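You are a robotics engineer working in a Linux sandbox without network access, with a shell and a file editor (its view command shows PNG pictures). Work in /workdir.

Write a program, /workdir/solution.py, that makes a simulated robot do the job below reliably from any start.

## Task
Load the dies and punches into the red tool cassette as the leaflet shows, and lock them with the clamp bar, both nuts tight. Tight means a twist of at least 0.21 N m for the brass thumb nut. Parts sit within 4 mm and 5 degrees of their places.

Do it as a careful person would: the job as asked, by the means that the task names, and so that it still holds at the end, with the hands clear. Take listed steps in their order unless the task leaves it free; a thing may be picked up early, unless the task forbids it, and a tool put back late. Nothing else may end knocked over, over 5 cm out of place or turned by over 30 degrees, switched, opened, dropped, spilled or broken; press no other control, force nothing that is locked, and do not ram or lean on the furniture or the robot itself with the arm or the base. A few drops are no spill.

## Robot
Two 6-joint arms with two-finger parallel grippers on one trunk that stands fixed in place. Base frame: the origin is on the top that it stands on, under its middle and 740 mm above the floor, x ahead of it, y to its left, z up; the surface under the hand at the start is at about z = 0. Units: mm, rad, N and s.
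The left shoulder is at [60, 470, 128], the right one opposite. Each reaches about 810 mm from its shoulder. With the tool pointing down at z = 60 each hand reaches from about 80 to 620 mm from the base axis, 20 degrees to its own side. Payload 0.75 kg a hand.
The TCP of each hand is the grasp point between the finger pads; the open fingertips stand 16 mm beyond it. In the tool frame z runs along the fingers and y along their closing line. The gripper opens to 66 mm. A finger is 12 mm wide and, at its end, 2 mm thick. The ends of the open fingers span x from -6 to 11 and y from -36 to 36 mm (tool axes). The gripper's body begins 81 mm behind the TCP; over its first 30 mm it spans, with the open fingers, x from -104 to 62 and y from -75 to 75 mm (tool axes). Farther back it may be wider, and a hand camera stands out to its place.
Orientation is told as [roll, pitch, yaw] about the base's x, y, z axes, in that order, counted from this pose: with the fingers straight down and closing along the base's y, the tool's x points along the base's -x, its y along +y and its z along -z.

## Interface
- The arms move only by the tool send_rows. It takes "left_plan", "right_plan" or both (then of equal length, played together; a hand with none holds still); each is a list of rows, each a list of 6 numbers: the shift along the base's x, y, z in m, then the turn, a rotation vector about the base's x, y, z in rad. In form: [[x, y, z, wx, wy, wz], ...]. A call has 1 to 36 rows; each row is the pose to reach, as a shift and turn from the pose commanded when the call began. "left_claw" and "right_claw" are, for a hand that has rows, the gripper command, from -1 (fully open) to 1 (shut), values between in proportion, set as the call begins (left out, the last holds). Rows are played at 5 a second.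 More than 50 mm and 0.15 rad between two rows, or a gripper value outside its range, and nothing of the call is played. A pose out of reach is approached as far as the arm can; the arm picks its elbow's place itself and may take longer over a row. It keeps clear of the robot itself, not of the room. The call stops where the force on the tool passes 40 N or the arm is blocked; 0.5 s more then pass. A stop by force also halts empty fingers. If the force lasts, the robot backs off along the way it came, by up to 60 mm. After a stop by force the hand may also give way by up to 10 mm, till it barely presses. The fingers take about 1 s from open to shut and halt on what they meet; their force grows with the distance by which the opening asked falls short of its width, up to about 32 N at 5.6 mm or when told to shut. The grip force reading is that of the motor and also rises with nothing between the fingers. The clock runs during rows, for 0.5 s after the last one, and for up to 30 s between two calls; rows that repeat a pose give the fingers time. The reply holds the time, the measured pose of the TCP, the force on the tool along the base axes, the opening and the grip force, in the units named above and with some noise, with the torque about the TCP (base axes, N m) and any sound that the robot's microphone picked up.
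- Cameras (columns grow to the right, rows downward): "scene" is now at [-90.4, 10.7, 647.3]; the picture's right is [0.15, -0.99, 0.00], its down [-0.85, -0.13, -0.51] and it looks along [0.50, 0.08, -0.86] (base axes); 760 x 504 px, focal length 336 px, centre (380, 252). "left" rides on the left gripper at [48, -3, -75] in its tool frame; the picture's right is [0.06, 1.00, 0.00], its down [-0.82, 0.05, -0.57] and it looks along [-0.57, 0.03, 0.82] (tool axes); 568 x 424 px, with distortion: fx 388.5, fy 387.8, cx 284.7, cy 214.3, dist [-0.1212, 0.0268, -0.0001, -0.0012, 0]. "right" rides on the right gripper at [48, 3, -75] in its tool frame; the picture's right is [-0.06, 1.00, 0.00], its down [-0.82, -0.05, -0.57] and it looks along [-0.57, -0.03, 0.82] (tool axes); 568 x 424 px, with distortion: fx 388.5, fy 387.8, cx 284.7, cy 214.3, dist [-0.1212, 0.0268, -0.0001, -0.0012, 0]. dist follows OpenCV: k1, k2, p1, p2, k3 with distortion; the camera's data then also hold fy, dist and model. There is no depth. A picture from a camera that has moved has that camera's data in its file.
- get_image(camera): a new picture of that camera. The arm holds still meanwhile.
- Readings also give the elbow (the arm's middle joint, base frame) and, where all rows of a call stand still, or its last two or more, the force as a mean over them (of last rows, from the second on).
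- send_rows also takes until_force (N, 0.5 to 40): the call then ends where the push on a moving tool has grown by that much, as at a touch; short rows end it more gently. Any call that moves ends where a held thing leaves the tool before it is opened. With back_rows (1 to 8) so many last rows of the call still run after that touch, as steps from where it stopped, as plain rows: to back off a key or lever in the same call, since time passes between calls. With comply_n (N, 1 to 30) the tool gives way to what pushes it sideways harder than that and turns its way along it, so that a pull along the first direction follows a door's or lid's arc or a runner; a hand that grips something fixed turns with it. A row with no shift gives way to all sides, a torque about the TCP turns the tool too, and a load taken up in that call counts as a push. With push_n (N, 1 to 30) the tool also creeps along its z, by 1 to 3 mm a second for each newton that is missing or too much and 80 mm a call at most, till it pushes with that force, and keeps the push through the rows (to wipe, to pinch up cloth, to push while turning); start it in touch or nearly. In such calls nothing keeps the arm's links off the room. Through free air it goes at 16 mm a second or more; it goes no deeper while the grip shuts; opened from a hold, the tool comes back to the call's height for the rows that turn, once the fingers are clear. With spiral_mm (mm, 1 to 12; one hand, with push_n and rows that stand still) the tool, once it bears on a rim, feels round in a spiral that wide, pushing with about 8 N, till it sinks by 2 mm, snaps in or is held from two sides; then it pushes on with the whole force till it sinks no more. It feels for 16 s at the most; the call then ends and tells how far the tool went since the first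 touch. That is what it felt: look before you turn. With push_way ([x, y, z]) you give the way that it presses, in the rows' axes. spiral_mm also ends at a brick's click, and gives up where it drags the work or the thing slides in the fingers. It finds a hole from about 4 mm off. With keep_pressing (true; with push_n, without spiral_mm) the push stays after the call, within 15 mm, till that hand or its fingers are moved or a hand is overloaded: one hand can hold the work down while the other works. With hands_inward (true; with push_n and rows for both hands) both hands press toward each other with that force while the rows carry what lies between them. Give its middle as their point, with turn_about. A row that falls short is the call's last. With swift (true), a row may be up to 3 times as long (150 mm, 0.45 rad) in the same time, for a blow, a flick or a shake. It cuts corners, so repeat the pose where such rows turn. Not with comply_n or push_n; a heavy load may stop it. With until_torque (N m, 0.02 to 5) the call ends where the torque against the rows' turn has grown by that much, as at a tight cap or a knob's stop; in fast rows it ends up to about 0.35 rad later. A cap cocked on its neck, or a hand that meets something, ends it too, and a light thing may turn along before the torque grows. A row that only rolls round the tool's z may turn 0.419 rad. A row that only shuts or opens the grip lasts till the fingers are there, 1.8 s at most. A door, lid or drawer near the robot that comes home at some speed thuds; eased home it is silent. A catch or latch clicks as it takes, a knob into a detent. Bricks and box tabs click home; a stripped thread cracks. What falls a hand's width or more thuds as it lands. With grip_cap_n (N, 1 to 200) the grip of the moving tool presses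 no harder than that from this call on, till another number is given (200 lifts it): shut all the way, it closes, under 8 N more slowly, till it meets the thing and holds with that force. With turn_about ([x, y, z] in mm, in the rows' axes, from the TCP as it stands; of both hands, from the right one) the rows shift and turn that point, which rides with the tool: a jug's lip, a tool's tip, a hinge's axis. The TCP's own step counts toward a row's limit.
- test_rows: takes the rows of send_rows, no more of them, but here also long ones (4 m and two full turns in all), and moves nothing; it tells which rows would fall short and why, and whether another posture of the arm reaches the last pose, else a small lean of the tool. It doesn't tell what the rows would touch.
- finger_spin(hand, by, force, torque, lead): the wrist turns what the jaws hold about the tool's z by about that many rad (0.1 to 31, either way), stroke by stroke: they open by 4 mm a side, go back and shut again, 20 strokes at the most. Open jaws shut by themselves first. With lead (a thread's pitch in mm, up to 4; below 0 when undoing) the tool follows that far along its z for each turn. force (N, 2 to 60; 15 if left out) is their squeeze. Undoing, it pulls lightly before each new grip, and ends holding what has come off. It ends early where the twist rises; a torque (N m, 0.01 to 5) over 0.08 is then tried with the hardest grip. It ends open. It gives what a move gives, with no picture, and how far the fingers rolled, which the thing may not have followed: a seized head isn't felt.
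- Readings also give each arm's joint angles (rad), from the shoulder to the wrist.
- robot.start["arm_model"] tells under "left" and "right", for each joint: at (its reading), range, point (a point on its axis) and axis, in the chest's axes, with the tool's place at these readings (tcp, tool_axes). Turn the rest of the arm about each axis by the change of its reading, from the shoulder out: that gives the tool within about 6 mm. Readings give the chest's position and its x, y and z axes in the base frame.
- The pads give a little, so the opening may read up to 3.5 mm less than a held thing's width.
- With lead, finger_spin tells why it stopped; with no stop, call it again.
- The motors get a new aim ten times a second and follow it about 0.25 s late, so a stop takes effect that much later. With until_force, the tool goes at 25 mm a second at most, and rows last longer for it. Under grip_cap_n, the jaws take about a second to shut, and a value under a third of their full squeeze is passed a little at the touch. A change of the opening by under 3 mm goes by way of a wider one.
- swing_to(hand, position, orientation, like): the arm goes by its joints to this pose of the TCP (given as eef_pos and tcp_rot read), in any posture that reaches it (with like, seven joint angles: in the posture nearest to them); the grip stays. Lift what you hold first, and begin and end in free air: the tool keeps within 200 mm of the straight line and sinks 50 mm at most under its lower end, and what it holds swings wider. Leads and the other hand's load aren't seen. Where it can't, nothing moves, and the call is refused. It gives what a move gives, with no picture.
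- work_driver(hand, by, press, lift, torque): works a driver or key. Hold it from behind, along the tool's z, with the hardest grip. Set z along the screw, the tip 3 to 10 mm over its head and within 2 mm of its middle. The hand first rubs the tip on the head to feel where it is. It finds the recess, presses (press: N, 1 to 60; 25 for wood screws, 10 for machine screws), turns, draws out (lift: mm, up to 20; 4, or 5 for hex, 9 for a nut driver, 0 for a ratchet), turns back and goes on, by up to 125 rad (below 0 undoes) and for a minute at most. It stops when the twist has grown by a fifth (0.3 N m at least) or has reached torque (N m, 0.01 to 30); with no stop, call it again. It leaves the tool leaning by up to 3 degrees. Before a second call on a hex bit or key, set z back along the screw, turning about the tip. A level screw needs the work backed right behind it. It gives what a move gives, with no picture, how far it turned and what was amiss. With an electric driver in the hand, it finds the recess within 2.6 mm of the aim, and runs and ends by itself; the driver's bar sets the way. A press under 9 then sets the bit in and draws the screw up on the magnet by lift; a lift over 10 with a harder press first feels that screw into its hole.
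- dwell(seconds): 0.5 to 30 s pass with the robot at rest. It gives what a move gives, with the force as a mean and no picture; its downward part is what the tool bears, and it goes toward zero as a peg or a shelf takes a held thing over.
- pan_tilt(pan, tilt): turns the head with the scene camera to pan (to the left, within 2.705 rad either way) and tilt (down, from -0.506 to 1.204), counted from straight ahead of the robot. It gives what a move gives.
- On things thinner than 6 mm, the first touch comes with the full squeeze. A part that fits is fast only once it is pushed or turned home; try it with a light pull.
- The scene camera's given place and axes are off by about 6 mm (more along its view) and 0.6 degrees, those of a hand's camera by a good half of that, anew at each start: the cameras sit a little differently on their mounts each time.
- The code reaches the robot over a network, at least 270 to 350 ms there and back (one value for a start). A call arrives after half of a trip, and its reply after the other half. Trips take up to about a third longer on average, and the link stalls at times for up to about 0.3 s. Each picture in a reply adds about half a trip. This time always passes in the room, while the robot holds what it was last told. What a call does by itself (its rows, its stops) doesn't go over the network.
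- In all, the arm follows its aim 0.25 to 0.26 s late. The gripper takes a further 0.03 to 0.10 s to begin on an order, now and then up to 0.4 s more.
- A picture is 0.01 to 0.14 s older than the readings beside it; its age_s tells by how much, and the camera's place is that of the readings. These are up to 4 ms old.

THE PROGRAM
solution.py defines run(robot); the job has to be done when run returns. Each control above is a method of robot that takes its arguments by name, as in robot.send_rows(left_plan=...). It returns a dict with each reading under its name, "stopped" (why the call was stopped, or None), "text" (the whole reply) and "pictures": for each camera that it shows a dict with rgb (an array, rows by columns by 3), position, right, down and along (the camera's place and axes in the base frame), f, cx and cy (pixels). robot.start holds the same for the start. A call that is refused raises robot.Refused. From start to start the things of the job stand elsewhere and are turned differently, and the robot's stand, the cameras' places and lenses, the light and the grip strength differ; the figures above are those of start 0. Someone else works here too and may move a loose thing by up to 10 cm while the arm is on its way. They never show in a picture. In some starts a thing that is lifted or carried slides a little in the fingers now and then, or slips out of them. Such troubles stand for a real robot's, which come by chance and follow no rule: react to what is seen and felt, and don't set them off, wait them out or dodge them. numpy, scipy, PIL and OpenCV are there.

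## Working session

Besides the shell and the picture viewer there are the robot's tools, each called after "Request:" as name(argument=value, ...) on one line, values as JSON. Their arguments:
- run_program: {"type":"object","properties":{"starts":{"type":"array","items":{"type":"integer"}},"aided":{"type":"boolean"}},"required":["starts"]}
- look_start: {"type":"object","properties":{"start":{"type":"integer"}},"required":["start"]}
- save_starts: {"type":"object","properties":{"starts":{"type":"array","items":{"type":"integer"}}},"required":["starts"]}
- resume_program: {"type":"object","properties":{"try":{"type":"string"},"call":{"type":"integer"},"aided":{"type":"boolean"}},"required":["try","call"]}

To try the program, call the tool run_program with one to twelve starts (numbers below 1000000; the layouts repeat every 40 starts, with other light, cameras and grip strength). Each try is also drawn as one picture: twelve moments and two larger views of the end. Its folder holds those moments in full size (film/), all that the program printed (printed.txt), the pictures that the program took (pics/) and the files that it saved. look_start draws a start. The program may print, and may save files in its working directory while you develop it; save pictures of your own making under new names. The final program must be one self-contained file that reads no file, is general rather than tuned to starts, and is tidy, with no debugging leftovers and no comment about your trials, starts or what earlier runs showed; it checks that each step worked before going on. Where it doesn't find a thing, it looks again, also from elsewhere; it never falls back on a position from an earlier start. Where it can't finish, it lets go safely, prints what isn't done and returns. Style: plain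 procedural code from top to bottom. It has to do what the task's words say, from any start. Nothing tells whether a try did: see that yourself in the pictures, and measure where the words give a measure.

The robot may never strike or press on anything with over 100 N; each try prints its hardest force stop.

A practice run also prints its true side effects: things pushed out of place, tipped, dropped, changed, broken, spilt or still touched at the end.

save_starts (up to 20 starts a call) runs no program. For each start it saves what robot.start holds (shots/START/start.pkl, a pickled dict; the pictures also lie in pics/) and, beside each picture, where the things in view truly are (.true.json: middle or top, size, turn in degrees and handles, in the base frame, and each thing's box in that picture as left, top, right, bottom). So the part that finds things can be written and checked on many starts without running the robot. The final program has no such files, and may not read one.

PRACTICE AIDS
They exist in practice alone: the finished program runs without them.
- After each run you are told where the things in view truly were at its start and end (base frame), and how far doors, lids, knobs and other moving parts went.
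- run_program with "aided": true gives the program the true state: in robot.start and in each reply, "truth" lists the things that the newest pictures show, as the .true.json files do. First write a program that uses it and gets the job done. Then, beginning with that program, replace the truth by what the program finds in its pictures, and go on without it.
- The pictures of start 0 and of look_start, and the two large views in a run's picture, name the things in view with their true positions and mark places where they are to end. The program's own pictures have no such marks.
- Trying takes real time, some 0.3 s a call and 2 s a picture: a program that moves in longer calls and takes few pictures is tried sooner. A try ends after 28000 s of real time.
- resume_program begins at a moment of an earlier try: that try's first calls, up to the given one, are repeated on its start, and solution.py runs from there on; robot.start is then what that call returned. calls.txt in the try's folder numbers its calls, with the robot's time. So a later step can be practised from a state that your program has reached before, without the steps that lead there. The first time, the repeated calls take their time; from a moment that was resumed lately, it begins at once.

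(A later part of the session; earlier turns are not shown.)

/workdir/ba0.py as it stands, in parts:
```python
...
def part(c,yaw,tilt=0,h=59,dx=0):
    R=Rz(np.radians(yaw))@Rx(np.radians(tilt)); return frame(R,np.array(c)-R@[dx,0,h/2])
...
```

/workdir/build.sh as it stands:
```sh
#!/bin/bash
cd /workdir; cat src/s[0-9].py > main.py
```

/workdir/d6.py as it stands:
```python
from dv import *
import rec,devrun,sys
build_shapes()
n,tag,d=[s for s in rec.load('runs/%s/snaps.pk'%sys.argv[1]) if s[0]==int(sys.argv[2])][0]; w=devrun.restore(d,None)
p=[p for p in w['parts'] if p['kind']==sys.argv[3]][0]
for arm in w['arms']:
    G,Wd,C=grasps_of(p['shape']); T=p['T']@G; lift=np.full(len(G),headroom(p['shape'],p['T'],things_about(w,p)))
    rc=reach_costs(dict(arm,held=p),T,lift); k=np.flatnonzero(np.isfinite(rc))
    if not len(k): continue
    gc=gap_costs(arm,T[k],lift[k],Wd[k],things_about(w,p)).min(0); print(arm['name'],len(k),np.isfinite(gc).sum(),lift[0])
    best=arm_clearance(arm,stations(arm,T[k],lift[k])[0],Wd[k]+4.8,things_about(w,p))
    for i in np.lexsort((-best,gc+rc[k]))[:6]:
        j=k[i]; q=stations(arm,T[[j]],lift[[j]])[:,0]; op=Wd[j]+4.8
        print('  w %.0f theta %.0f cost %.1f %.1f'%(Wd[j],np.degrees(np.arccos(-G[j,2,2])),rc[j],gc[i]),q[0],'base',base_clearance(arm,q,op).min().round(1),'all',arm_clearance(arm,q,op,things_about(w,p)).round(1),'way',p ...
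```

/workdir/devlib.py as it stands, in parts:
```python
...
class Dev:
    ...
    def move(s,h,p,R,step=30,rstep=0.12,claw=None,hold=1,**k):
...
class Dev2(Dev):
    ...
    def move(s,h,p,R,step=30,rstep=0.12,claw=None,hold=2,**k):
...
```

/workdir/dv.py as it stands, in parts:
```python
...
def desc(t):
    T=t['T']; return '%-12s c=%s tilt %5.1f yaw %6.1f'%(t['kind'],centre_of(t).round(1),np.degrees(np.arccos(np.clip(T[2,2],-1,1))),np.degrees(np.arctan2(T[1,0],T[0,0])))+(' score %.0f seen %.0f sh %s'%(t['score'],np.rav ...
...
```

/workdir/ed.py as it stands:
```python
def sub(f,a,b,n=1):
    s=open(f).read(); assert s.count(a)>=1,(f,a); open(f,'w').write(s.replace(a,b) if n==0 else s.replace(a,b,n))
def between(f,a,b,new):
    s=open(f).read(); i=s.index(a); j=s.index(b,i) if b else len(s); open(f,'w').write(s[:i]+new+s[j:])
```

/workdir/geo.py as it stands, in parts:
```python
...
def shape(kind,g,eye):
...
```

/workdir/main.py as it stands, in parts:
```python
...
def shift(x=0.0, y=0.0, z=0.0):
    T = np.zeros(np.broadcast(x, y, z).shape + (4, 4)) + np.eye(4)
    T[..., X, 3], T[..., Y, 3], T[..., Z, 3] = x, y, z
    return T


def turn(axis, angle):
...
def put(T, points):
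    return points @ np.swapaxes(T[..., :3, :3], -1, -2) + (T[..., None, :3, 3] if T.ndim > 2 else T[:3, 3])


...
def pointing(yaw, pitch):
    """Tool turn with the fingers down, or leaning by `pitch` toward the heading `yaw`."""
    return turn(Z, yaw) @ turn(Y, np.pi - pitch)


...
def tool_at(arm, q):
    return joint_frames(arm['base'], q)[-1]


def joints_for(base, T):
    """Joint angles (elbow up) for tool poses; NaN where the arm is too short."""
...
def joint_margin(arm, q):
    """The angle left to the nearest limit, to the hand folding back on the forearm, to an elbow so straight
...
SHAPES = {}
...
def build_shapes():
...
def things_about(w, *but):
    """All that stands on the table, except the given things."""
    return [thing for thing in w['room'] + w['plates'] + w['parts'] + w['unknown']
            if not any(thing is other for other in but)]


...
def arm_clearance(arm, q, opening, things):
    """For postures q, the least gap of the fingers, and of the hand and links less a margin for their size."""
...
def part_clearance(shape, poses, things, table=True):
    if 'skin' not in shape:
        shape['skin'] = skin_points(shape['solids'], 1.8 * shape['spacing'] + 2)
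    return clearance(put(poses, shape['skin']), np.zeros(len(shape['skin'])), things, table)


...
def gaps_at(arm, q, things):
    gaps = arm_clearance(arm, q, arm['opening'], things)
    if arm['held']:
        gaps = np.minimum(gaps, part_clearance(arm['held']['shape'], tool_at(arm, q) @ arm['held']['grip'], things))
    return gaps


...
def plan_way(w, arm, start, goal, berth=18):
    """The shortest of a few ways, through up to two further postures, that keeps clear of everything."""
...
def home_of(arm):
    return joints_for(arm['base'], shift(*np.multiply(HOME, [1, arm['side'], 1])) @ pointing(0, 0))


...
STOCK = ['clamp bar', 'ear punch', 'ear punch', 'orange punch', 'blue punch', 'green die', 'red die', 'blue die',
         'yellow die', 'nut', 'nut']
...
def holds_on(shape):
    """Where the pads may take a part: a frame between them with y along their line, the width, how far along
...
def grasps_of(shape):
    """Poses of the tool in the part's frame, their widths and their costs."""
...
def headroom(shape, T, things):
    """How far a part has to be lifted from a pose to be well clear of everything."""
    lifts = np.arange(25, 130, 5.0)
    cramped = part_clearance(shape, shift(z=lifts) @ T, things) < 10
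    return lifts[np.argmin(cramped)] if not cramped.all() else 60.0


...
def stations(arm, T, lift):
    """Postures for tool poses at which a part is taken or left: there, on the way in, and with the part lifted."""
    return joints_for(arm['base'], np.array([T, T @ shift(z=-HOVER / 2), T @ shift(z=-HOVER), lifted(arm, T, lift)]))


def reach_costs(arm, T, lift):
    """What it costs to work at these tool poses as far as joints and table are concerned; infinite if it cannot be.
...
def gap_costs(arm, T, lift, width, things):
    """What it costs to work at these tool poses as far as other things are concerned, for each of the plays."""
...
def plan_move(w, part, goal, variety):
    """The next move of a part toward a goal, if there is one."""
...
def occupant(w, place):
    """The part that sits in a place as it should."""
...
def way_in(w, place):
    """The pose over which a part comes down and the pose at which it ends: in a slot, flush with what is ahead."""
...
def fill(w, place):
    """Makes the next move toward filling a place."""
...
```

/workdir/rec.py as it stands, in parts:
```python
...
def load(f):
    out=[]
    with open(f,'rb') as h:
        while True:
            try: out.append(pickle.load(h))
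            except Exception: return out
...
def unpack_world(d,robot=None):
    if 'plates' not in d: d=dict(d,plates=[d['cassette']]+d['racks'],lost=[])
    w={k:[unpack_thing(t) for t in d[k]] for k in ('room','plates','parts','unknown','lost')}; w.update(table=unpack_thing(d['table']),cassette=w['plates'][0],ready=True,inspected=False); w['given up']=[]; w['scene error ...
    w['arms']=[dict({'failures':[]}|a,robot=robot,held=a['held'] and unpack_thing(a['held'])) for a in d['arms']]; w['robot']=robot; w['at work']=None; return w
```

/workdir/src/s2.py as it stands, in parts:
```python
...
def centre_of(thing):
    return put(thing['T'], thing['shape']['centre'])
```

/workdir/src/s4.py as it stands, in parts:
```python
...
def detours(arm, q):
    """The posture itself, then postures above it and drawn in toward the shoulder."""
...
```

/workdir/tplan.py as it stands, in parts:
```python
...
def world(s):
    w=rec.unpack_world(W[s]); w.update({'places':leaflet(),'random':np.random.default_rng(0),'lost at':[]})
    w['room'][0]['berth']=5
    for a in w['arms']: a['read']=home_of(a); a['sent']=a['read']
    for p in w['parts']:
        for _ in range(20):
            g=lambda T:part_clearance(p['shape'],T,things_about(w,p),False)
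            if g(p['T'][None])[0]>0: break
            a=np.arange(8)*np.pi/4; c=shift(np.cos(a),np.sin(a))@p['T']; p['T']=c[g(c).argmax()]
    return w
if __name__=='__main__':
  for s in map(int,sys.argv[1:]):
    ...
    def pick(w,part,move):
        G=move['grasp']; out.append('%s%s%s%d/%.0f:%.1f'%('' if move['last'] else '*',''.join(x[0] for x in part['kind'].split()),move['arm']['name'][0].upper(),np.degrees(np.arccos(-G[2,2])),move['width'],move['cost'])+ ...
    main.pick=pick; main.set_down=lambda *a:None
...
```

View /tmp/o.png

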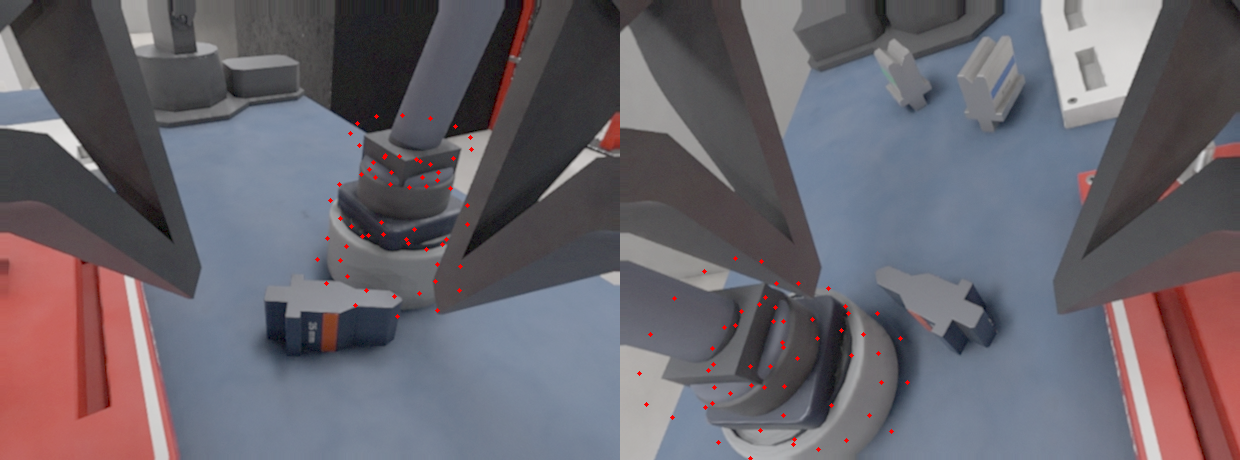

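```bash
cd /workdir && sed -n 100,153p src/s2.py; cat > tdrop.py <<'E'
"""python tdrop.py from to : random dropped parts; is there a plan?"""
from tplan import *
def case(i):
    r=np.random.default_rng(i); s=i%40; w=world(s); k=r.integers(11)
    for pl in w['places'][:k]:
        settled=[occupant(w,o) for o in w['places']]
        p=[p for p in w['parts'] if p['kind']==pl['kind'] and not any(p is o for o in settled)][0]; p['T']=way_in(w,pl)[1]
    pl=w['places'][k]; settled=[occupant(w,o) for o in w['places']]
    p=[p for p in w['parts'] if p['kind']==pl['kind'] and not any(p is o for o in settled)][0]; sh=p['shape']
    for _ in range(100):
        u=max(0,r.uniform(-.3,1)); c=(1-u)*centre_of(p)+u*way_in(w,pl)[1][:3,3]+r.normal(0,40,3)
        T=turn(Z,r.uniform(-4,4))@sh['rests'][r.integers(len(sh['rests']))]
        T=shift(*(c-put(T,sh['centre']))[:2],-put(T,sh['corners'])[:,2].min())@T
        plate=[q for q in w['plates'] if (np.abs(put(inv(q['T']),c))<q['shape']['half']-10)[:2].all()]
        if plate: T=shift(z=plate[0]['shape']['top']+.6)@T
        th=[dict(t,berth=0) for t in things_about(w,p)]
        for _ in range(25):
            g=lambda T:part_clearance(sh,T,th,False)
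            if g(T[None])[0]>0: break
            a=np.arange(8)*np.pi/4; cc=shift(1.5*np.cos(a),1.5*np.sin(a))@T; T=cc[g(cc).argmax()]
        else: continue
        p['T']=T; return w,pl,p,g(T[None])[0],min(th,key=lambda t:part_clearance(sh,T[None],[t],False)[0])['kind']
if __name__=='__main__':
  for i in (range(int(sys.argv[1]),int(sys.argv[2])) if sys.argv[1]!='x' else map(int,sys.argv[2:])):
    w,pl,p,g,near=case(i); out=[]; t0=time.time(); d=desc(p)
    def pick(w,part,move):
        G=move['grasp']; out.append('%s%s%s%d/%.0f:%.1f'%('' if move['last'] else '*',''.join(x[0] for x in part['kind'].split()),move['arm']['name'][0].upper(),np.degrees(np.arccos(-G[2,2])),move['width'],move['cost'])+('!' if move['opening']<move['width']+9 else '')); part['T']=move['goal']
    main.pick=pick; main.set_down=lambda *a:None; main.tow=lambda w,part,move:(out.append('TOW'),part.update(T=move['goal']))
    w['places']=w['places'][:[o is pl for o in w['places']].index(True)+1]
    later=[q for q in w['parts'] if q['kind']==p['kind'] and q is not p and not any(q is occupant(w,o) for o in w['places'])]
    for q in later: q['kind']='spare'
    for k in range(6):
        if occupant(w,pl): break
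        try: main.fill(w,pl)
        except Setback as e: out.append('FAIL'); break
    else: out.append('LOOP')
    print(i,'%.0fs'%(time.time()-t0),d,'gap %.0f'%g,near if g<25 else '',' '.join(out),flush=True)
E
export OMP_NUM_THREADS=1 OPENBLAS_NUM_THREADS=1; (timeout 560 python tdrop.py 0 120 > /tmp/td0.txt 2>&1 &) ; timeout 560 python tdrop.py 120 240 > /tmp/td1.txt 2>&1; cat /tmp/td0.txt /tmp/td1.txt | wc -l; cat /tmp/td0.txt /tmp/td1.txt | grep "FAIL\|LOOP\|Error" | cut -c1-200
```

```text
def tool_shape(family, length, colour, ear=0.0):
    """A die or punch: x along its length, y across its profile, z up from the bottom of its tang."""
    half = length / 2 - 0.25

    def both_sides(profile):
        return profile + [(-y, z) for y, z in profile[::-1] if y > 0]

    def prism(profile):
        return np.array([(x, y, z) for x in (-half, half) for y, z in profile])

    tang, flange = [(5.05, 0), (6.45, 1.4), (6.45, 13.9)], [(17.85, 13.9), (17.85, 21.8)]
    solids = [prism(both_sides(tang)), prism(both_sides(flange)), box(-half, half, -5, 5, 5, 50)]
    if family == 'die':
        body = [(13, 21.8), (13, 57), (11.2, 58.8), (6, 58.8), (0, 51.9)]
        solids += [prism(body + [(0, 21.8)]) * [1, side, 1] for side in (1, -1)]
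    else:
        body = [(13, 21.8), (13, 43.1), (6.9, 53.7), (6.9, 73.65), (0.9, 80.5)]
        solids += [prism(both_sides(body[:3])), prism(both_sides(body[2:]))]
    back, front = np.split(prism(both_sides(tang + flange + body)), 2)
    front[front[:, Z] > 70, X] += ear
    edges = loop(back) + [(a, b, np.zeros(3)) for a, b in zip(back, front)]
    if ear:
        slope = np.array([(half, 6.9, 57.9), (half + ear, 6.9, 71.4)])
        front = np.r_[front[:8], slope, front[8:12], slope[::-1] * [1, -1, 1], front[12:]]
        solids.append(np.r_[front[8:16], front[8:16] * [0, 1, 1]])
    edges += loop(front) + [(np.array([-half, y, z]), np.array([half, y, z]), np.zeros(3))
                            for y in (-13, 13) for z in (34.8, 43)[:2 if family == 'die' else 1]]
    shape = make_shape(solids, edges, colour, (34.8, 43))
    shape.update(family=family, length=2 * half, ear=ear, mass=length * (0.011 if family == 'die' else 0.0125),
                 weight_at=np.array([0, 0, 31.0 if family == 'die' else 36.0]))
    lying = turn(X, np.radians(98 if family == 'die' else 102))
    shape['rests'] = [np.eye(4), lying, turn(Y, -np.pi / 2)] + ([inv(lying), turn(Y, 1.34)] if ear else [])
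    return shape


def build_shapes():
    for length, colour in ((40, 'green'), (20, 'red'), (50, 'blue'), (30, 'yellow')):
        SHAPES[colour + ' die'] = tool_shape('die', length, colour)
    for length, colour in ((35, 'orange'), (25, 'blue')):
        SHAPES[colour + ' punch'] = tool_shape('punch', length, colour)
    SHAPES['ear punch'] = tool_shape('punch', 40, None, ear=11.75)

    solids = [box(-135, 135, -17.55, 17.55, 0, 7.5), box(-44.2, 44.2, -7.65, 7.65, 79.3, 92)]
    edges = prism_edges(solids[0]) + prism_edges(solids[1])
    for side in (-1, 1):
        solids.append(cylinder(34 * side, 0, 7.5, 79.3, 4.9))
        edges += loop(rim(STUD_Y * side, 0, 7.5, 4.7, 12)) + round_edges(34 * side, 0, 7.5, 79.3, 4.9)[24:]
    SHAPES['clamp bar'] = dict(make_shape(solids, edges, 'yellow', spacing=4), family='bar', mass=0.35,
                               weight_at=np.array([0, 0, 20.0]), rests=[np.eye(4), turn(X, np.radians(96))])

    edges = (round_edges(0, 0, 5.75, 16.7, 14.85) + round_edges(0, 0, 0, 5.75, 8.9) + loop(rim(0, 0, 5.75, 14.85))
             + loop(rim(0, 0, 0, 8.9)) + loop(rim(0, 0, 16.7, 5.05, 12)))
    solids = [cylinder(0, 0, 5.75, 16.7, 14.85), cylinder(0, 0, 0, 5.75, 8.9)]
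    SHAPES['nut'] = dict(make_shape(solids, edges, 'yellow'), family='nut', mass=0.06,
198
19 44s blue die     c=[274.9   5.3  40.9] tilt  98.0 yaw  100.0 gap 0 ear punch FAIL
125 128s green die    c=[348.2 106.3  19.8] tilt  90.0 yaw  128.5 gap 8 rack *gdL90/59:17.2! *gdL112/26:8.1 FAIL
143 10s nut          c=[ 205.3 -122.3   14.8] tilt  90.0 yaw  -68.8 gap 1 cassette FAIL
176 16s orange punch c=[-14.2 -83.2  17.3] tilt  90.0 yaw  -64.3 gap 0 pole FAIL
192 28s nut          c=[369.4  12.    8.4] tilt 180.0 yaw   68.8 gap 0 cassette FAIL
196 13s orange punch c=[ 489.3 -361.7   17.3] tilt  90.0 yaw  136.8 gap 17 block FAIL
201 13s blue punch   c=[ 306.8 -260.8   12.3] tilt  90.0 yaw    9.0 gap 0 rack FAIL
216 10s nut          c=[ 285.6 -161.9   14.8] tilt  90.0 yaw -144.8 gap 0 cassette FAIL
```

```bash
cd /workdir && python - <<'E'
from ed import *
between('src/s7.py','def holds_on','def grasps_of','''def holds_on(shape):
    """Where the pads may take a part: a frame between them with y along their line, the width, how far along
    the fingers its origin may lie, and a cost.  The dear ones serve to get a part out of a corner."""
    lengthwise, upright = turn(Z, np.pi / 2), turn(X, np.pi / 2)
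    if shape['family'] == 'nut':
        return ([(shift(z=11.2) @ turn(Z, yaw), 29.7, (9, 12), 0) for yaw in np.arange(4) * np.pi / 4]
                + [(shift(z=8.3) @ upright, 16.7, (9,), 5)])
    if shape['family'] == 'bar':
        return ([(shift(x, 0, 85.6), 15.3, (9, 12), abs(x) / 10) for x in (-10, 0, 10)]
                + [(shift(x, 0, 26) @ lengthwise, 9.8, (9,), 4) for x in (-34, 34)])
    holds = [(shift(z=z) @ lengthwise, shape['length'], (9, 14, 19), 0.3 + abs(z - shape['weight_at'][Z]) / 15)
             for z in (20, 31, 42)]
    holds += [(shift(z=7), 12.9, (12,), 5), (shift(z=18), 35.7, (12,), 4)]
    holds += [(shift(z=z) @ lengthwise, shape['length'], (12,), 5) for z in (7, 52)]
    if shape['family'] == 'die':
        return holds + [(shift(z=36), 26, (9, 13), 0), (shift(z=47), 26, (9, 13), 0.4),
                        (shift(z=29.4) @ upright, 58.8, (7,), 1.5)]
    return holds + [(shift(z=35), 26, (9, 13), 0), (shift(z=63), 13.8, (9, 13), 0.8)]


''')
E
./build.sh; export OMP_NUM_THREADS=1 OPENBLAS_NUM_THREADS=1; (timeout 560 python tdrop.py x 19 143 176 192 > /tmp/td0.txt 2>&1 &) ; timeout 560 python tdrop.py x 196 201 216 125 > /tmp/td1.txt 2>&1; cat /tmp/td0.txt /tmp/td1.txt | cut -c1-200;  python d6.py 032_start126 174 "orange punch"; python -c "
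from main import *
build_shapes()
print({k:len(grasps_of(SHAPES[k])[0]) for k in set(STOCK)})"
```

```text
19 16s blue die     c=[274.9   5.3  40.9] tilt  98.0 yaw  100.0 gap 0 ear punch *bdR135/50:21.8! *bdR44/50:6.3 bdR7/26:2.7
143 12s nut          c=[ 205.3 -122.3   14.8] tilt  90.0 yaw  -68.8 gap 1 cassette *nR90/17:11.5 nR37/30:3.2
176 6s orange punch c=[-14.2 -83.2  17.3] tilt  90.0 yaw  -64.3 gap 0 pole *opR104/36:11.8 opL52/26:4.0
192 22s nut          c=[369.4  12.    8.4] tilt 180.0 yaw   68.8 gap 0 cassette FAIL
196 6s orange punch c=[ 489.3 -361.7   17.3] tilt  90.0 yaw  136.8 gap 17 block *opR127/36:12.1 opR37/14:4.0
201 25s blue punch   c=[ 306.8 -260.8   12.3] tilt  90.0 yaw    9.0 gap 0 rack FAIL
216 12s nut          c=[ 285.6 -161.9   14.8] tilt  90.0 yaw -144.8 gap 0 cassette *nR90/17:16.1! nR37/30:3.2
125 130s green die    c=[348.2 106.3  19.8] tilt  90.0 yaw  128.5 gap 8 rack *gdL90/59:17.2! *gdL112/26:8.1 FAIL
left 81 9 25.0
  w 36 theta 113 cost 0.0 0.0 [-1.34  0.61  1.41 -0.29  1.41 -0.74] base 299.7 all [11.4 21.1 22.  16. ] way True
  w 36 theta 113 cost 0.1 0.0 [-1.35  0.59  1.42 -0.29  1.4   2.39] base 302.7 all [10.5 22.1 34.4 18.8] way True
  w 36 theta 105 cost 0.0 0.1 [-1.38  0.54  1.49 -0.21  1.28 -0.8 ] base 288.6 all [ 5.7 20.6 27.5 14.3] way True
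  w 36 theta 105 cost 0.0 0.4 [-1.39  0.53  1.51 -0.21  1.28  2.34] base 291.8 all [ 4.9 14.6 21.2 13.6] way True
  w 36 theta 120 cost 0.1 0.4 [-1.31  0.68  1.32 -0.36  1.53 -0.71] base 309.0 all [ 7.9  3.7 10.5  8.6] way True
  w 36 theta 120 cost 0.7 0.0 [-1.31  0.67  1.33 -0.37  1.52  2.43] base 307.8 all [10.9 33.4 51.1 25.1] way True
right 45 10 25.0
  w 36 theta 113 cost 0.0 0.0 [ 1.36  0.56  1.49  0.44  1.02 -1.49] base 297.2 all [10.5 22.1 34.4 18.8] way True
  w 36 theta 120 cost 0.1 0.0 [ 1.31  0.56  1.54  0.61  1.   -1.65] base 291.9 all [10.9 33.4 51.1 25.1] way True
  w 36 theta 128 cost 0.1 0.0 [ 1.26  0.57  1.58  0.78  1.01 -1.8 ] base 285.4 all [10.6 29.2 37.4 26.9] way True
  w 36 theta 105 cost 0.0 0.4 [ 1.41  0.57  1.44  0.28  1.06 -1.35] base 302.5 all [ 4.9 14.6 21.2 13.6] way True
  w 36 theta 120 cost 0.1 0.4 [1.3  0.56 1.55 0.61 1.   1.48] base 293.5 all [ 7.9  3.7 10.5  8.6] way True
  w 36 theta 135 cost 0.1 0.7 [ 1.21  0.59  1.6   0.94  1.05 -1.95] base 278.7 all [ 2.6 20.5 16.6 26. ] way True
{'yellow die': 1502, 'ear punch': 1046, 'blue die': 1482, 'blue punch': 1386, 'orange punch': 1368, 'nut': 864, 'clamp bar': 332, 'red die': 1520, 'green die': 1490}
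```

```bash
cd /workdir && cat > d8.py <<'E'
from tdrop import *
def why(w,p):
  for arm in w['arms']:
    G,Wd,C=grasps_of(p['shape']); T=p['T']@G; lift=np.full(len(G),headroom(p['shape'],p['T'],things_about(w,p)))
    rc=reach_costs(dict(arm,held=p),T,lift); k=np.flatnonzero(np.isfinite(rc))
    if not len(k): continue
    gc=gap_costs(arm,T[k],lift[k],Wd[k],things_about(w,p)).min(0); print(arm['name'],len(k),np.isfinite(gc).sum(),lift[0])
    best=arm_clearance(arm,stations(arm,T[k],lift[k])[0],Wd[k]+4.8,things_about(w,p))
    for i in np.lexsort((-best,gc+rc[k]))[:3]:
        j=k[i]; q=stations(arm,T[[j]],lift[[j]])[:,0]; op=Wd[j]+4.8
        print('  w %.0f theta %.0f cost %.1f %.1f'%(Wd[j],np.degrees(np.arccos(-G[j,2,2])),rc[j],gc[i]),q[0],'all',arm_clearance(arm,q,op,things_about(w,p)).round(1),min(things_about(w,p),key=lambda t:arm_clearance(arm,q,op,[t]).min())['kind'])
if __name__=='__main__':
  for i in sys.argv[1:]:
    w,pl,p,g,near=case(int(i)); print(i,desc(p),'cassette',w['cassette']['T'][:2,3],[q['T'][:2,3] for q in w['plates'][1:]]); why(w,p)
    print(' goal'); why(w,dict(p,T=way_in(w,pl)[1])) if 0 else None
    if i=='125':
        t=time.time(); m=plan_move(w,p,way_in(w,pl)[1],0); print(time.time()-t,m['cost'],desc(dict(p,T=m['goal']))); p['T']=m['goal']; why(w,p)
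        t=time.time(); m=plan_move(w,p,way_in(w,pl)[1],0); print(time.time()-t,m['cost'],desc(dict(p,T=m['goal']))); p['T']=m['goal']; why(w,p)
        print(desc(dict(p,T=way_in(w,pl)[1]))); [print(desc(q)) for q in w['parts']]
E
python d8.py 192 201 125
```

```text
192 nut          c=[369.4  12.    8.4] tilt 180.0 yaw   68.8 cassette [292.51 -58.55] [array([303.23, 242.39]), array([ 301.  , -356.71])]
left 106 0 35.0
  w 30 theta 172 cost 3.2 inf [-0.92  0.86  0.93 -0.13  1.39 -1.31] all [-1.5  5.7 19.4  6.8] cassette
  w 30 theta 172 cost 2.5 inf [-0.92  0.86  0.93 -0.13  1.38 -1.31] all [-3.2  4.7 19.   6.4] ear punch
  w 30 theta 172 cost 0.5 inf [-1.02  0.81  1.01  0.13  1.3  -1.47] all [-4.5 -2.2  3.  -1.6] ear punch
right 82 0 35.0
  w 30 theta 172 cost 0.6 inf [ 1.03  0.82  0.99 -0.08  1.22  0.63] all [-4.5 -2.2  3.  -1.6] ear punch
  w 30 theta 172 cost 0.4 inf [ 1.03  0.81  1.02 -0.08  1.2  -2.5 ] all [-6.1 -6.7  1.7 -3. ] clamp bar
  w 30 theta 172 cost 0.4 inf [ 1.03  0.81  1.02 -0.08  1.21 -2.5 ] all [-6.4 -4.7  2.  -1.3] cassette
 goal
201 blue punch   c=[ 306.8 -260.8   12.3] tilt  90.0 yaw    9.0 cassette [286.12 -64.77] [array([298.3 , 235.66]), array([ 292.72, -363.09])]
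right 90 0 30.0
  w 14 theta 105 cost 0.0 inf [ 0.66  0.2   2.06  0.14  1.11 -2.72] all [-1.9 15.  60.9 18.4] rack
  w 14 theta 97 cost 0.0 inf [ 0.7   0.13  2.15  0.08  0.98 -2.65] all [-2.1 16.3 62.9 19. ] rack
  w 14 theta 90 cost 0.0 inf [ 0.75  0.06  2.23 -0.    0.85 -2.55] all [-2.5 17.2 64.1 19.6] rack
 goal
125 green die    c=[348.2 106.3  19.8] tilt  90.0 yaw  128.5 cassette [292.35 -74.29] [array([299.98, 228.18]), array([ 304.74, -378.09])]
left 56 45 35.0
  w 26 theta 90 cost 0.0 0.0 [-0.9   0.52  1.48 -0.    1.14 -0.  ] all [10.3 19.7 32.7 27.2] cassette
  w 26 theta 90 cost 0.0 0.0 [-0.9   0.53  1.49 -0.    1.13 -0.  ] all [ 9.2 18.6 32.7 23.2] cassette
  w 26 theta 97 cost 0.0 0.0 [-0.9   0.44  1.63  0.    0.94 -0.  ] all [11.7 21.1 46.8 26.6] cassette
right 4 1 35.0
  w 59 theta 90 cost 6.6 6.1 [ 1.21  0.79  1.15 -0.52  0.68  0.86] all [-0.5 -0.2  4.6  8.8] cassette
  w 59 theta 90 cost 5.3 inf [ 1.21  0.79  1.18 -0.53  0.66 -2.27] all [-5.6 -4.6  4.4  7.5] cassette
  w 59 theta 90 cost 1.0 inf [ 1.24  0.75  1.38 -1.21  0.48  1.55] all [-11.6  -9.9   2.7  -3.1] cassette
 goal
20.490018129348755 17.169803384664004 green die    c=[320.  400.   19.8] tilt  90.0 yaw   30.0
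left 129 50 25.0
  w 36 theta 90 cost 0.0 0.0 [-0.23 -0.02  2.31  0.    0.85 -0.75] all [15.5 12.8 10.4 13.1] wall
  w 36 theta 90 cost 0.0 0.0 [-0.24 -0.03  2.32  0.    0.85  2.38] all [15.3 12.2  9.7 12.5] wall
  w 26 theta 90 cost 0.0 0.0 [-0.27 -0.06  2.35  0.    0.85 -0.8 ] all [13.8 10.3  7.4 10.6] wall
6.493090391159058 8.096463040997751 green die    c=[ 80.  160.   19.8] tilt  90.0 yaw  -30.0
left 128 98 25.0
  w 26 theta 90 cost 0.0 0.0 [-1.55  0.04  2.22  0.    0.87 -1.02] all [16.6 21.  11.4 22. ] wall
  w 26 theta 90 cost 0.0 0.0 [-1.52  0.06  2.2   0.    0.88 -0.99] all [16.6 24.3 14.8 25.3] wall
  w 26 theta 90 cost 0.0 0.0 [-1.56  0.04  2.23  0.    0.87  2.1 ] all [16.6 19.6  9.9 20.6] wall
right 6 0 25.0
  w 59 theta 90 cost 6.6 inf [ 1.63  0.81  1.08 -0.38  0.84  0.77] all [ -9.3  -8.5 -16.5  -4.7] pole
  w 59 theta 90 cost 1.8 inf [ 1.65  0.76  1.23 -0.58  0.68  0.97] all [-22.2 -28.1 -32.5 -17. ] pole
  w 59 theta 90 cost 5.2 inf [ 1.63  0.8   1.11 -0.38  0.83 -2.35] all [-36.9 -29.3 -25.7 -23.9] pole
green die    c=[259.9 -23.4  39.5] tilt   0.3 yaw   90.4
green die    c=[ 80.  160.   19.8] tilt  90.0 yaw  -30.0
red die      c=[188.   59.   29.4] tilt   0.0 yaw  -80.0
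blue die     c=[110.  -44.   29.4] tilt   0.0 yaw  179.0
yellow die   c=[180.  167.   29.4] tilt   0.0 yaw  103.0
ear punch    c=[323.6 -17.1  50.7] tilt   0.3 yaw   90.4
orange punch c=[323.9 -60.   50.8] tilt   0.3 yaw   90.4
blue punch   c=[324.1 -91.3  50.8] tilt   0.3 yaw   90.4
ear punch    c=[ 324.3 -130.9   50.9] tilt   0.3 yaw  -89.6
clamp bar    c=[425.  24.  46.] tilt   0.0 yaw   76.0
nut          c=[427.  255.    8.4] tilt   0.0 yaw  -74.0
nut          c=[ 222.  -536.     8.4] tilt   0.0 yaw   50.0
```

```bash
cd /workdir && cat > d9.py <<'E'
from tdrop import *
w,pl,p,g,near=case(125)
keep=main.cheapest_chains; kw=main.plan_way; log=[]
def cc(*a):
    r=keep(*a); log.append(r[0][0]); return r
def pw(w,arm,a,b,*k):
    r=kw(w,arm,a,b,*k)
    if not r: print('   no way',arm['name'],bool(arm['held']),a,b,gaps_at(arm,np.array([a,b]),things_about(w)), joint_margin(arm,np.array([a,b]))) if len(fails)<6 else 0; fails.append(1)
    return r
main.cheapest_chains=cc; main.plan_way=pw
for k in range(3):
    log.clear(); fails=[]; t=time.time(); m=plan_move(w,p,way_in(w,pl)[1],0); print(time.time()-t,len(log)//2,len(fails),np.round(log[1::2][::8],1),m and (m['cost'],desc(dict(p,T=m['goal']))))
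    if not m: break
    p['T']=m['goal']
E
python d9.py
```

```text
   no way left False [-0.18 -0.53  1.89  0.    1.78 -0.18] [-0.9   0.46  1.41 -0.    1.28 -0.  ] [-5.44 28.05] [0.34 0.61]
   no way left False [-0.18 -0.53  1.89  0.    1.78 -0.18] [-0.9   0.35  1.59  0.    1.07 -0.  ] [-5.44 26.95] [0.34 0.77]
   no way left False [-0.18 -0.53  1.89  0.    1.78 -0.18] [-0.9   0.58  1.21 -0.    1.48 -0.  ] [-5.44 21.81] [0.34 0.41]
   no way left False [-0.18 -0.53  1.89  0.    1.78 -0.18] [-0.9   0.45  1.4  -0.    1.29 -0.  ] [-5.44 31.12] [0.34 0.6 ]
   no way left False [-0.18 -0.53  1.89  0.    1.78 -0.18] [-0.9   0.34  1.58  0.    1.08 -0.  ] [-5.44 46.79] [0.34 0.78]
   no way left False [-0.18 -0.53  1.89  0.    1.78 -0.18] [-0.9   0.58  1.19 -0.    1.5  -0.  ] [-5.44 21.39] [0.34 0.39]
21.977911710739136 59 45 [ 4.   7.4  7.9  9.2 10.7 11.9 15.  16.6] (np.float64(17.169803384664004), 'green die    c=[320.  400.   19.8] tilt  90.0 yaw   30.0')
   no way left False [-0.18 -0.53  1.89  0.    1.78 -0.18] [-1.17 -0.11  2.67  1.08  1.1  -2.48] [-5.44  4.42] [0.34 0.13]
   no way left False [-0.18 -0.53  1.89  0.    1.78 -0.18] [-1.23 -0.1   2.66  1.04  1.13 -2.5 ] [-5.44  5.09] [0.34 0.14]
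   no way left False [-0.18 -0.53  1.89  0.    1.78 -0.18] [-1.19 -0.12  2.66  1.06  1.12 -2.47] [-5.44  2.7 ] [0.34 0.14]
   no way left False [-0.18 -0.53  1.89  0.    1.78 -0.18] [-1.25 -0.11  2.66  1.02  1.14 -2.49] [-5.44  3.46] [0.34 0.14]
   no way left False [-0.18 -0.53  1.89  0.    1.78 -0.18] [-1.17 -0.11  2.67  1.08  1.1  -2.48] [-5.44  4.42] [0.34 0.13]
   no way left False [-0.18 -0.53  1.89  0.    1.78 -0.18] [-1.23 -0.1   2.66  1.04  1.13 -2.5 ] [-5.44  5.09] [0.34 0.14]
7.103821039199829 34 25 [3.5 4.3 7.3 7.6 8.1] (np.float64(8.096463040997751), 'green die    c=[ 80.  160.   19.8] tilt  90.0 yaw  -30.0')
   no way left False [-0.18 -0.53  1.89  0.    1.78 -0.18] [-2.26  0.08  2.42  1.03  1.15 -2.44] [-5.44 13.35] [0.34 0.38]
   no way left False [-0.18 -0.53  1.89  0.    1.78 -0.18] [-2.3   0.08  2.42  1.    1.17 -2.45] [-5.44 23.08] [0.34 0.38]
   no way left False [-0.18 -0.53  1.89  0.    1.78 -0.18] [-2.08 -0.07  2.39  0.81  1.    1.06] [-5.44 11.33] [0.34 0.41]
   no way left False [-0.18 -0.53  1.89  0.    1.78 -0.18] [-2.17 -0.01  2.41  0.94  1.07 -2.26] [-5.44 13.94] [0.34 0.39]
   no way left False [-0.18 -0.53  1.89  0.    1.78 -0.18] [-2.27  0.07  2.42  1.02  1.16 -2.43] [-5.44 15.75] [0.34 0.38]
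   no way left False [-0.18 -0.53  1.89  0.    1.78 -0.18] [-2.21 -0.01  2.41  0.92  1.09 -2.28] [-5.44 18.46] [0.34 0.39]
30.72971272468567 138 121 [ 3.5  4.4  4.9 13.7  4.3  4.8  6.4  7.   7.3  7.6  7.8  8.6  9.6 11.  11.2 11.7 13.2 18.5] None
```

```bash
cd /workdir && python - <<'E'
from tplan import *
for s in range(40):
    w=world(s); arm=w['arms'][0]; q=home_of(arm)[None]
    wall=w['room'][4]; y=put(wall['T'],wall['shape']['corners'])[:,1].min()
    g=[(round(arm_clearance(arm,q,66,[t])[0]),t['kind']) for t in w['room'][3:]]
    print(s,round(y),min(g),end=' | ')
E
python - <<'E'
import sys; sys.path.insert(0,'/workdir')
import os; os.chdir('/workdir')
import rec,glob,numpy as np
from main import *
build_shapes()
for f in sorted(glob.glob('runs/02[5-8]*/snaps.pk')+glob.glob('runs/03*/snaps.pk')):
    S=[s for s in rec.load(f) if s[2]]
    if not S: continue
    w=rec.unpack_world(S[0][2]); arm=w['arms'][0]; wall=w['room'][4]
    y=put(wall['T'],np.array([[0,w['table']['shape']['half'][1],0]]))[0,1]
    print(f[5:17],int(f.split('start')[1].split('/')[0])%40,round(y),round(arm_clearance(arm,home_of(arm)[None],66,w['room'][3:])[0]),end=' | ')
E
```

```text
0 669 (184, 'block') | 1 582 (184, 'block') | 2 670 (184, 'block') | 3 612 (184, 'block') | 4 635 (184, 'block') | 5 544 (-5, 'wall') | 6 624 (184, 'block') | 7 693 (184, 'block') | 8 785 (184, 'block') | 9 675 (184, 'block') | 10 687 (184, 'block') | 11 702 (184, 'block') | 12 771 (184, 'block') | 13 687 (184, 'block') | 14 627 (184, 'block') | 15 683 (184, 'block') | 16 635 (184, 'block') | 17 678 (184, 'block') | 18 664 (184, 'block') | 19 663 (184, 'block') | 20 686 (184, 'block') | 21 633 (184, 'block') | 22 618 (184, 'block') | 23 588 (184, 'block') | 24 782 (184, 'block') | 25 627 (184, 'block') | 26 666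 (184, 'block') | 27 678 (184, 'block') | 28 654 (184, 'block') | 29 591 (184, 'block') | 30 618 (184, 'block') | 31 663 (184, 'block') | 32 593 (184, 'block') | 33 720 (184, 'block') | 34 669 (184, 'block') | 35 737 (184, 'block') | 36 584 (184, 'block') | 37 588 (184, 'block') | 38 678 (184, 'block') | 39 676 (184, 'block') | 025_start45/ 5 576 26 | 025_start52/ 12 774 72 | 025_start55/ 15 679 184 | 025_start59/ 19 674 184 | 028_start80/ 0 678 180 | 028_start83/ 3 627 182 | 028_start85/ 5 579 25 | 028_start87/ 7 678 182 | 028_start92/ 12 774 183 | 028_start99/ 19 672 182 | 031_start100 20 684 182 | 031_start106 26 679 184 | 031_start110 30 625 183 | 031_start113 33 727 183 | 031_start114 34 672 184 | 031_start116 36 580 183 | 031_start120 0 675 180 | 031_start84/ 4 632 185 | 031_start88/ 8 774 182 | 031_start90/ 10 675 179 | 031_start93/ 13 675 182 | 032_start121 1 581 20 | 032_start122 2 673 180 | 032_start126 6 627 182 | 032_start128 8 774 183 | 032_start129 9 672 181 | 032_start131 11 680 186 | 032_start134 14 627 181 | 032_start135 15 680 183 | 032_start136 16 623 185 | 032_start137 17 677 186 | 032_start138 18 679 183 | 032_start144 24 780 181 | 
```

```bash
cd /workdir && python - <<'E'
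from ed import *
between('src/s4.py','def detours','def effort','''def detours(arm, q):
    """The posture itself, then postures above it, drawn in toward the shoulder, and with the upper arm upright."""
    raised = joints_for(arm['base'], shift(z=[25, 55, 90, 140, 200]) @ tool_at(arm, q))
    drawn_in, upright = np.array([(q[0], -0.45, 1.85, 0, 1.6, q[5]), (q[0], -0.2, 1.8, 0, 1.55, q[5])])
    inward = np.array([-0.45 * arm['side'], -0.4, 1.85, 0, 1.6, q[5]])
    found = np.r_[raised, [q + share * (drawn_in - q) for share in (0.15, 0.3, 0.6, 1)], [inward, upright]]
    return [q] + list(found[(joint_margin(arm, found) > 0) & (np.abs(found - q)[:, 3:].max(1) < 1.8)])


''')
E
./build.sh; python d9.py | cut -c1-200
```

```text
   no way left False [-0.18 -0.53  1.89  0.    1.78 -0.18] [-0.9   0.46  1.41 -0.    1.28 -0.  ] [-5.44 28.05] [0.34 0.61]
   no way left False [-0.18 -0.53  1.89  0.    1.78 -0.18] [-0.9   0.35  1.59  0.    1.07 -0.  ] [-5.44 26.95] [0.34 0.77]
   no way left False [-0.18 -0.53  1.89  0.    1.78 -0.18] [-0.9   0.58  1.21 -0.    1.48 -0.  ] [-5.44 21.81] [0.34 0.41]
   no way left False [-0.18 -0.53  1.89  0.    1.78 -0.18] [-0.9   0.45  1.4  -0.    1.29 -0.  ] [-5.44 31.12] [0.34 0.6 ]
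   no way left False [-0.18 -0.53  1.89  0.    1.78 -0.18] [-0.9   0.34  1.58  0.    1.08 -0.  ] [-5.44 46.79] [0.34 0.78]
   no way left False [-0.18 -0.53  1.89  0.    1.78 -0.18] [-0.9   0.58  1.19 -0.    1.5  -0.  ] [-5.44 21.39] [0.34 0.39]
25.571158170700073 59 45 [ 4.   7.4  7.9  9.2 10.7 11.9 15.  16.6] (np.float64(17.169803384664004), 'green die    c=[320.  400.   19.8] tilt  90.0 yaw   30.0')
   no way left False [-0.18 -0.53  1.89  0.    1.78 -0.18] [-1.17 -0.11  2.67  1.08  1.1  -2.48] [-5.44  4.42] [0.34 0.13]
   no way left False [-0.18 -0.53  1.89  0.    1.78 -0.18] [-1.23 -0.1   2.66  1.04  1.13 -2.5 ] [-5.44  5.09] [0.34 0.14]
   no way left False [-0.18 -0.53  1.89  0.    1.78 -0.18] [-1.19 -0.12  2.66  1.06  1.12 -2.47] [-5.44  2.7 ] [0.34 0.14]
   no way left False [-0.18 -0.53  1.89  0.    1.78 -0.18] [-1.25 -0.11  2.66  1.02  1.14 -2.49] [-5.44  3.46] [0.34 0.14]
   no way left False [-0.18 -0.53  1.89  0.    1.78 -0.18] [-1.17 -0.11  2.67  1.08  1.1  -2.48] [-5.44  4.42] [0.34 0.13]
   no way left False [-0.18 -0.53  1.89  0.    1.78 -0.18] [-1.23 -0.1   2.66  1.04  1.13 -2.5 ] [-5.44  5.09] [0.34 0.14]
6.7899510860443115 34 25 [3.5 4.3 7.3 7.6 8.1] (np.float64(8.096463040997751), 'green die    c=[ 80.  160.   19.8] tilt  90.0 yaw  -30.0')
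   no way left False [-0.18 -0.53  1.89  0.    1.78 -0.18] [-2.26  0.08  2.42  1.03  1.15 -2.44] [-5.44 13.35] [0.34 0.38]
   no way left False [-0.18 -0.53  1.89  0.    1.78 -0.18] [-2.3   0.08  2.42  1.    1.17 -2.45] [-5.44 23.08] [0.34 0.38]
   no way left False [-0.18 -0.53  1.89  0.    1.78 -0.18] [-2.08 -0.07  2.39  0.81  1.    1.06] [-5.44 11.33] [0.34 0.41]
   no way left False [-0.18 -0.53  1.89  0.    1.78 -0.18] [-2.17 -0.01  2.41  0.94  1.07 -2.26] [-5.44 13.94] [0.34 0.39]
   no way left False [-0.18 -0.53  1.89  0.    1.78 -0.18] [-2.27  0.07  2.42  1.02  1.16 -2.43] [-5.44 15.75] [0.34 0.38]
   no way left False [-0.18 -0.53  1.89  0.    1.78 -0.18] [-2.21 -0.01  2.41  0.92  1.09 -2.28] [-5.44 18.46] [0.34 0.39]
27.333086013793945 138 121 [ 3.5  4.4  4.9 13.7  4.3  4.8  6.4  7.   7.3  7.6  7.8  8.6  9.6 11.  11.2 11.7 13.2 18.5] None
```

```bash
cd /workdir && python - <<'E'
from ed import *
sub('tplan.py',"    w['room'][0]['berth']=5\n","""    w['room'][0]['berth']=5
    wall=w['room'][4]; y=put(wall['T'],np.array([[0,w['table']['shape']['half'][1],0]]))[0,1]
    wall['T']=shift(y=max(576,round((y-26)/50)*50+26)-y)@wall['T']
""")
E
python - <<'E'
from tplan import *
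keep=main.detours
for s in (5,1,0):
    w=world(s); arm=w['arms'][0]; arm['opening']=36; r=np.random.default_rng(0); res=[]
    while len(res)<120:
        T=shift(r.uniform(-50,520),r.uniform(0,560),r.uniform(70,110))@pointing(r.uniform(-4,4),r.uniform(0,1.1))@turn(Z,r.integers(2)*np.pi)
        q=joints_for(arm['base'],T)
        if joint_margin(arm,q)<.03 or gaps_at(arm,q[None],things_about(w))[0]<3: continue
        main.detours=keep; a=plan_way(w,arm,home_of(arm),q) is not None
        main.detours=lambda arm,q:[p for p in keep(arm,q) if p[1]!=-0.2]; b=plan_way(w,arm,home_of(arm),q) is not None
        res.append((a,b))
        if not a: print('   ',q,gaps_at(arm,q[None],things_about(w)))
    print(s,np.sum(res,0))
E
```

```text
    [-1.43 -0.03  2.11  0.17  0.73  2.7 ] [55.11]
    [-1.66 -0.1   2.21  0.4   1.19 -2.07] [75.13]
    [-1.97  0.44  1.71  0.53  1.84  0.53] [7.97]
    [-1.85  0.15  1.91  0.46  1.36 -2.22] [19.36]
    [-1.   -0.22  2.31 -0.09  1.23  2.74] [15.82]
    [-1.71  0.01  2.53  1.66  0.88 -2.44] [8.23]
    [-0.87 -0.24  2.4  -0.47  1.04 -1.29] [15.37]
    [-1.77 -0.17  2.4  -0.36  1.33  2.55] [19.82]
    [-2.28  0.21  2.13  0.5   1.62 -2.7 ] [59.73]
    [-2.26  0.16  2.09  0.58  1.33  0.75] [55.75]
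    [-1.83 -0.18  2.3   0.01  1.01  2.26] [20.07]
    [-2.05 -0.04  2.39  1.23  0.49 -1.76] [42.63]
    [-1.43 -0.07  2.41  1.44  0.68  1.09] [35.47]
    [-1.32 -0.2   2.36  0.76  0.82 -1.57] [16.04]
    [-1.62  0.02  2.   -0.03  1.17 -0.46] [45.32]
    [-0.16 -0.01  2.12  0.07  1.29  0.22] [3.52]
    [-1.23 -0.16  2.16 -0.11  1.13  1.51] [23.68]
    [-1.76  0.19  1.87 -0.15  1.19  2.23] [10.2]
    [-2.36 -0.14  2.38  0.32  1.58  0.38] [8.94]
    [-1.73  0.07  2.03 -0.14  0.98  1.14] [16.96]
    [-1.03 -0.18  2.27 -0.2   0.98 -1.94] [15.75]
    [-1.14 -0.12  2.19  0.09  1.21 -2.63] [74.03]
    [-0.33 -0.51  2.52 -0.02  1.16 -0.38] [9.97]
5 [97 95]
1 [120 107]
0 [120 120]
```

```bash
cd /workdir && python - <<'E'
from tplan import *
w=world(5); arm=w['arms'][0]; arm['opening']=36
print([(t['kind'],put(t['T'],t['shape']['corners']).min(0).round(),put(t['T'],t['shape']['corners']).max(0).round()) for t in w['room'][3:]], np.degrees(np.arctan2(*w['table']['T'][[1,0],0])))
goal=np.array([-1.66,-0.1,2.21,0.4,1.19,-2.07])
for a in detours(arm,home_of(arm))[-3:]+[home_of(arm)]:
    b=detours(arm,goal)[-1]
    print(a,gaps_at(arm,np.linspace(home_of(arm),a,4),things_about(w)).round(),gaps_at(arm,np.linspace(a,b,8),things_about(w)).round())
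E
```

```text
[('wall', array([ 795., -726.,    0.]), array([1106.,  554.,  900.])), ('wall', array([-100.,  572.,    0.]), array([795., 880., 900.])), ('block', array([ 543., -314.,    0.]), array([1202.,  345.,  330.])), ('block', array([483., 420.,   0.]), array([1054.,  715.,  330.]))] 0.4814658164978027
[-0.18 -0.45  1.85  0.    1.6  -0.18] [ 23.  24.  26. 214.] [214.  15.   8.   3.   1.   3.   8.  15.]
[-0.45 -0.4   1.85  0.    1.6  -0.18] [23. 17. 14. 13.] [13.  7.  3.  2.  2.  5.  9. 15.]
[-0.18 -0.2   1.8   0.    1.55 -0.18] [ 23. 193. 205.   0.] [ 0. 30. 26. 22. 19. 16. 15. 15.]
[-0.18 -0.53  1.89  0.    1.78 -0.18] [23. 23. 23. 23.] [23.  7. -2. -3. -4. -1.  6. 15.]
```

```bash
cd /workdir && python - <<'E'
from ed import *
between('src/s4.py','def detours','def effort','''def detours(arm, q):
    """The posture itself, then postures above it, drawn in toward the shoulder, and with the upper arm upright."""
    raised = joints_for(arm['base'], shift(z=[25, 55, 90, 140, 200]) @ tool_at(arm, q))
    drawn_in, upright = np.array([(q[0], -0.45, 1.85, 0, 1.6, q[5]), (q[0], -0.1, 1.65, 0, 1.6, q[5])])
    inward = np.array([-0.5 * arm['side'], -0.25, 1.75, 0, 1.6, q[5]])
    found = np.r_[raised, [q + share * (drawn_in - q) for share in (0.15, 0.3, 0.6, 1)], [inward, upright]]
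    return [q] + list(found[(joint_margin(arm, found) > 0) & (np.abs(found - q)[:, 3:].max(1) < 1.8)])


''')
E
./build.sh; cat > tway.py <<'E'
from tplan import *
def old(arm, q):
    raised = joints_for(arm['base'], shift(z=[25, 55, 90, 140, 200]) @ tool_at(arm, q))
    drawn_in = np.array([q[0], -0.45, 1.85, 0, 1.6, q[5]])
    inward = np.array([-0.45 * arm['side'], -0.4, 1.85, 0, 1.6, q[5]])
    found = np.r_[raised, [q + share * (drawn_in - q) for share in (0.15, 0.3, 0.6, 1)], [inward]]
    return [q] + list(found[(joint_margin(arm, found) > 0) & (np.abs(found - q)[:, 3:].max(1) < 1.8)])
keep=main.detours
for s in (5,1,23,29,32,36,37,6,17,0):
    w=world(s); arm=w['arms'][0]; arm['opening']=36; r=np.random.default_rng(0); res=[]
    while len(res)<100:
        T=shift(r.uniform(-50,520),r.uniform(0,560),r.uniform(70,110))@pointing(r.uniform(-4,4),r.uniform(0,1.1))@turn(Z,r.integers(2)*np.pi)
        q=joints_for(arm['base'],T)
        if joint_margin(arm,q)<.03 or gaps_at(arm,q[None],things_about(w))[0]<3: continue
        main.detours=keep; a=plan_way(w,arm,home_of(arm),q) is not None
        main.detours=old; b=plan_way(w,arm,home_of(arm),q) is not None
        res.append((a,b))
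        if not a: print('   ',q,gaps_at(arm,q[None],things_about(w)))
    print(s,np.sum(res,0))
E
python tway.py
```

```text
    [-1.97  0.44  1.71  0.53  1.84  0.53] [7.97]
    [-2.36 -0.14  2.38  0.32  1.58  0.38] [8.94]
    [-1.73  0.07  2.03 -0.14  0.98  1.14] [16.96]
5 [97 78]
    [-1.97  0.44  1.71  0.53  1.84  0.53] [7.97]
1 [99 91]
    [-1.97  0.44  1.71  0.53  1.84  0.53] [7.97]
    [-0.76  0.61  1.52 -0.22  2.07 -0.22] [3.24]
23 [98 84]
    [-1.97  0.44  1.71  0.53  1.84  0.53] [7.97]
    [-2.36 -0.14  2.38  0.32  1.58  0.38] [8.94]
    [-1.73  0.07  2.03 -0.14  0.98  1.14] [16.96]
29 [97 85]
    [-1.97  0.44  1.71  0.53  1.84  0.53] [7.97]
32 [99 87]
    [-1.97  0.44  1.71  0.53  1.84  0.53] [7.97]
36 [99 90]
    [-1.97  0.44  1.71  0.53  1.84  0.53] [7.97]
    [-0.11  0.1   2.24 -1.25  1.03 -0.95] [9.88]
37 [98 87]
6 [100 100]
17 [100 100]
0 [100 100]
```

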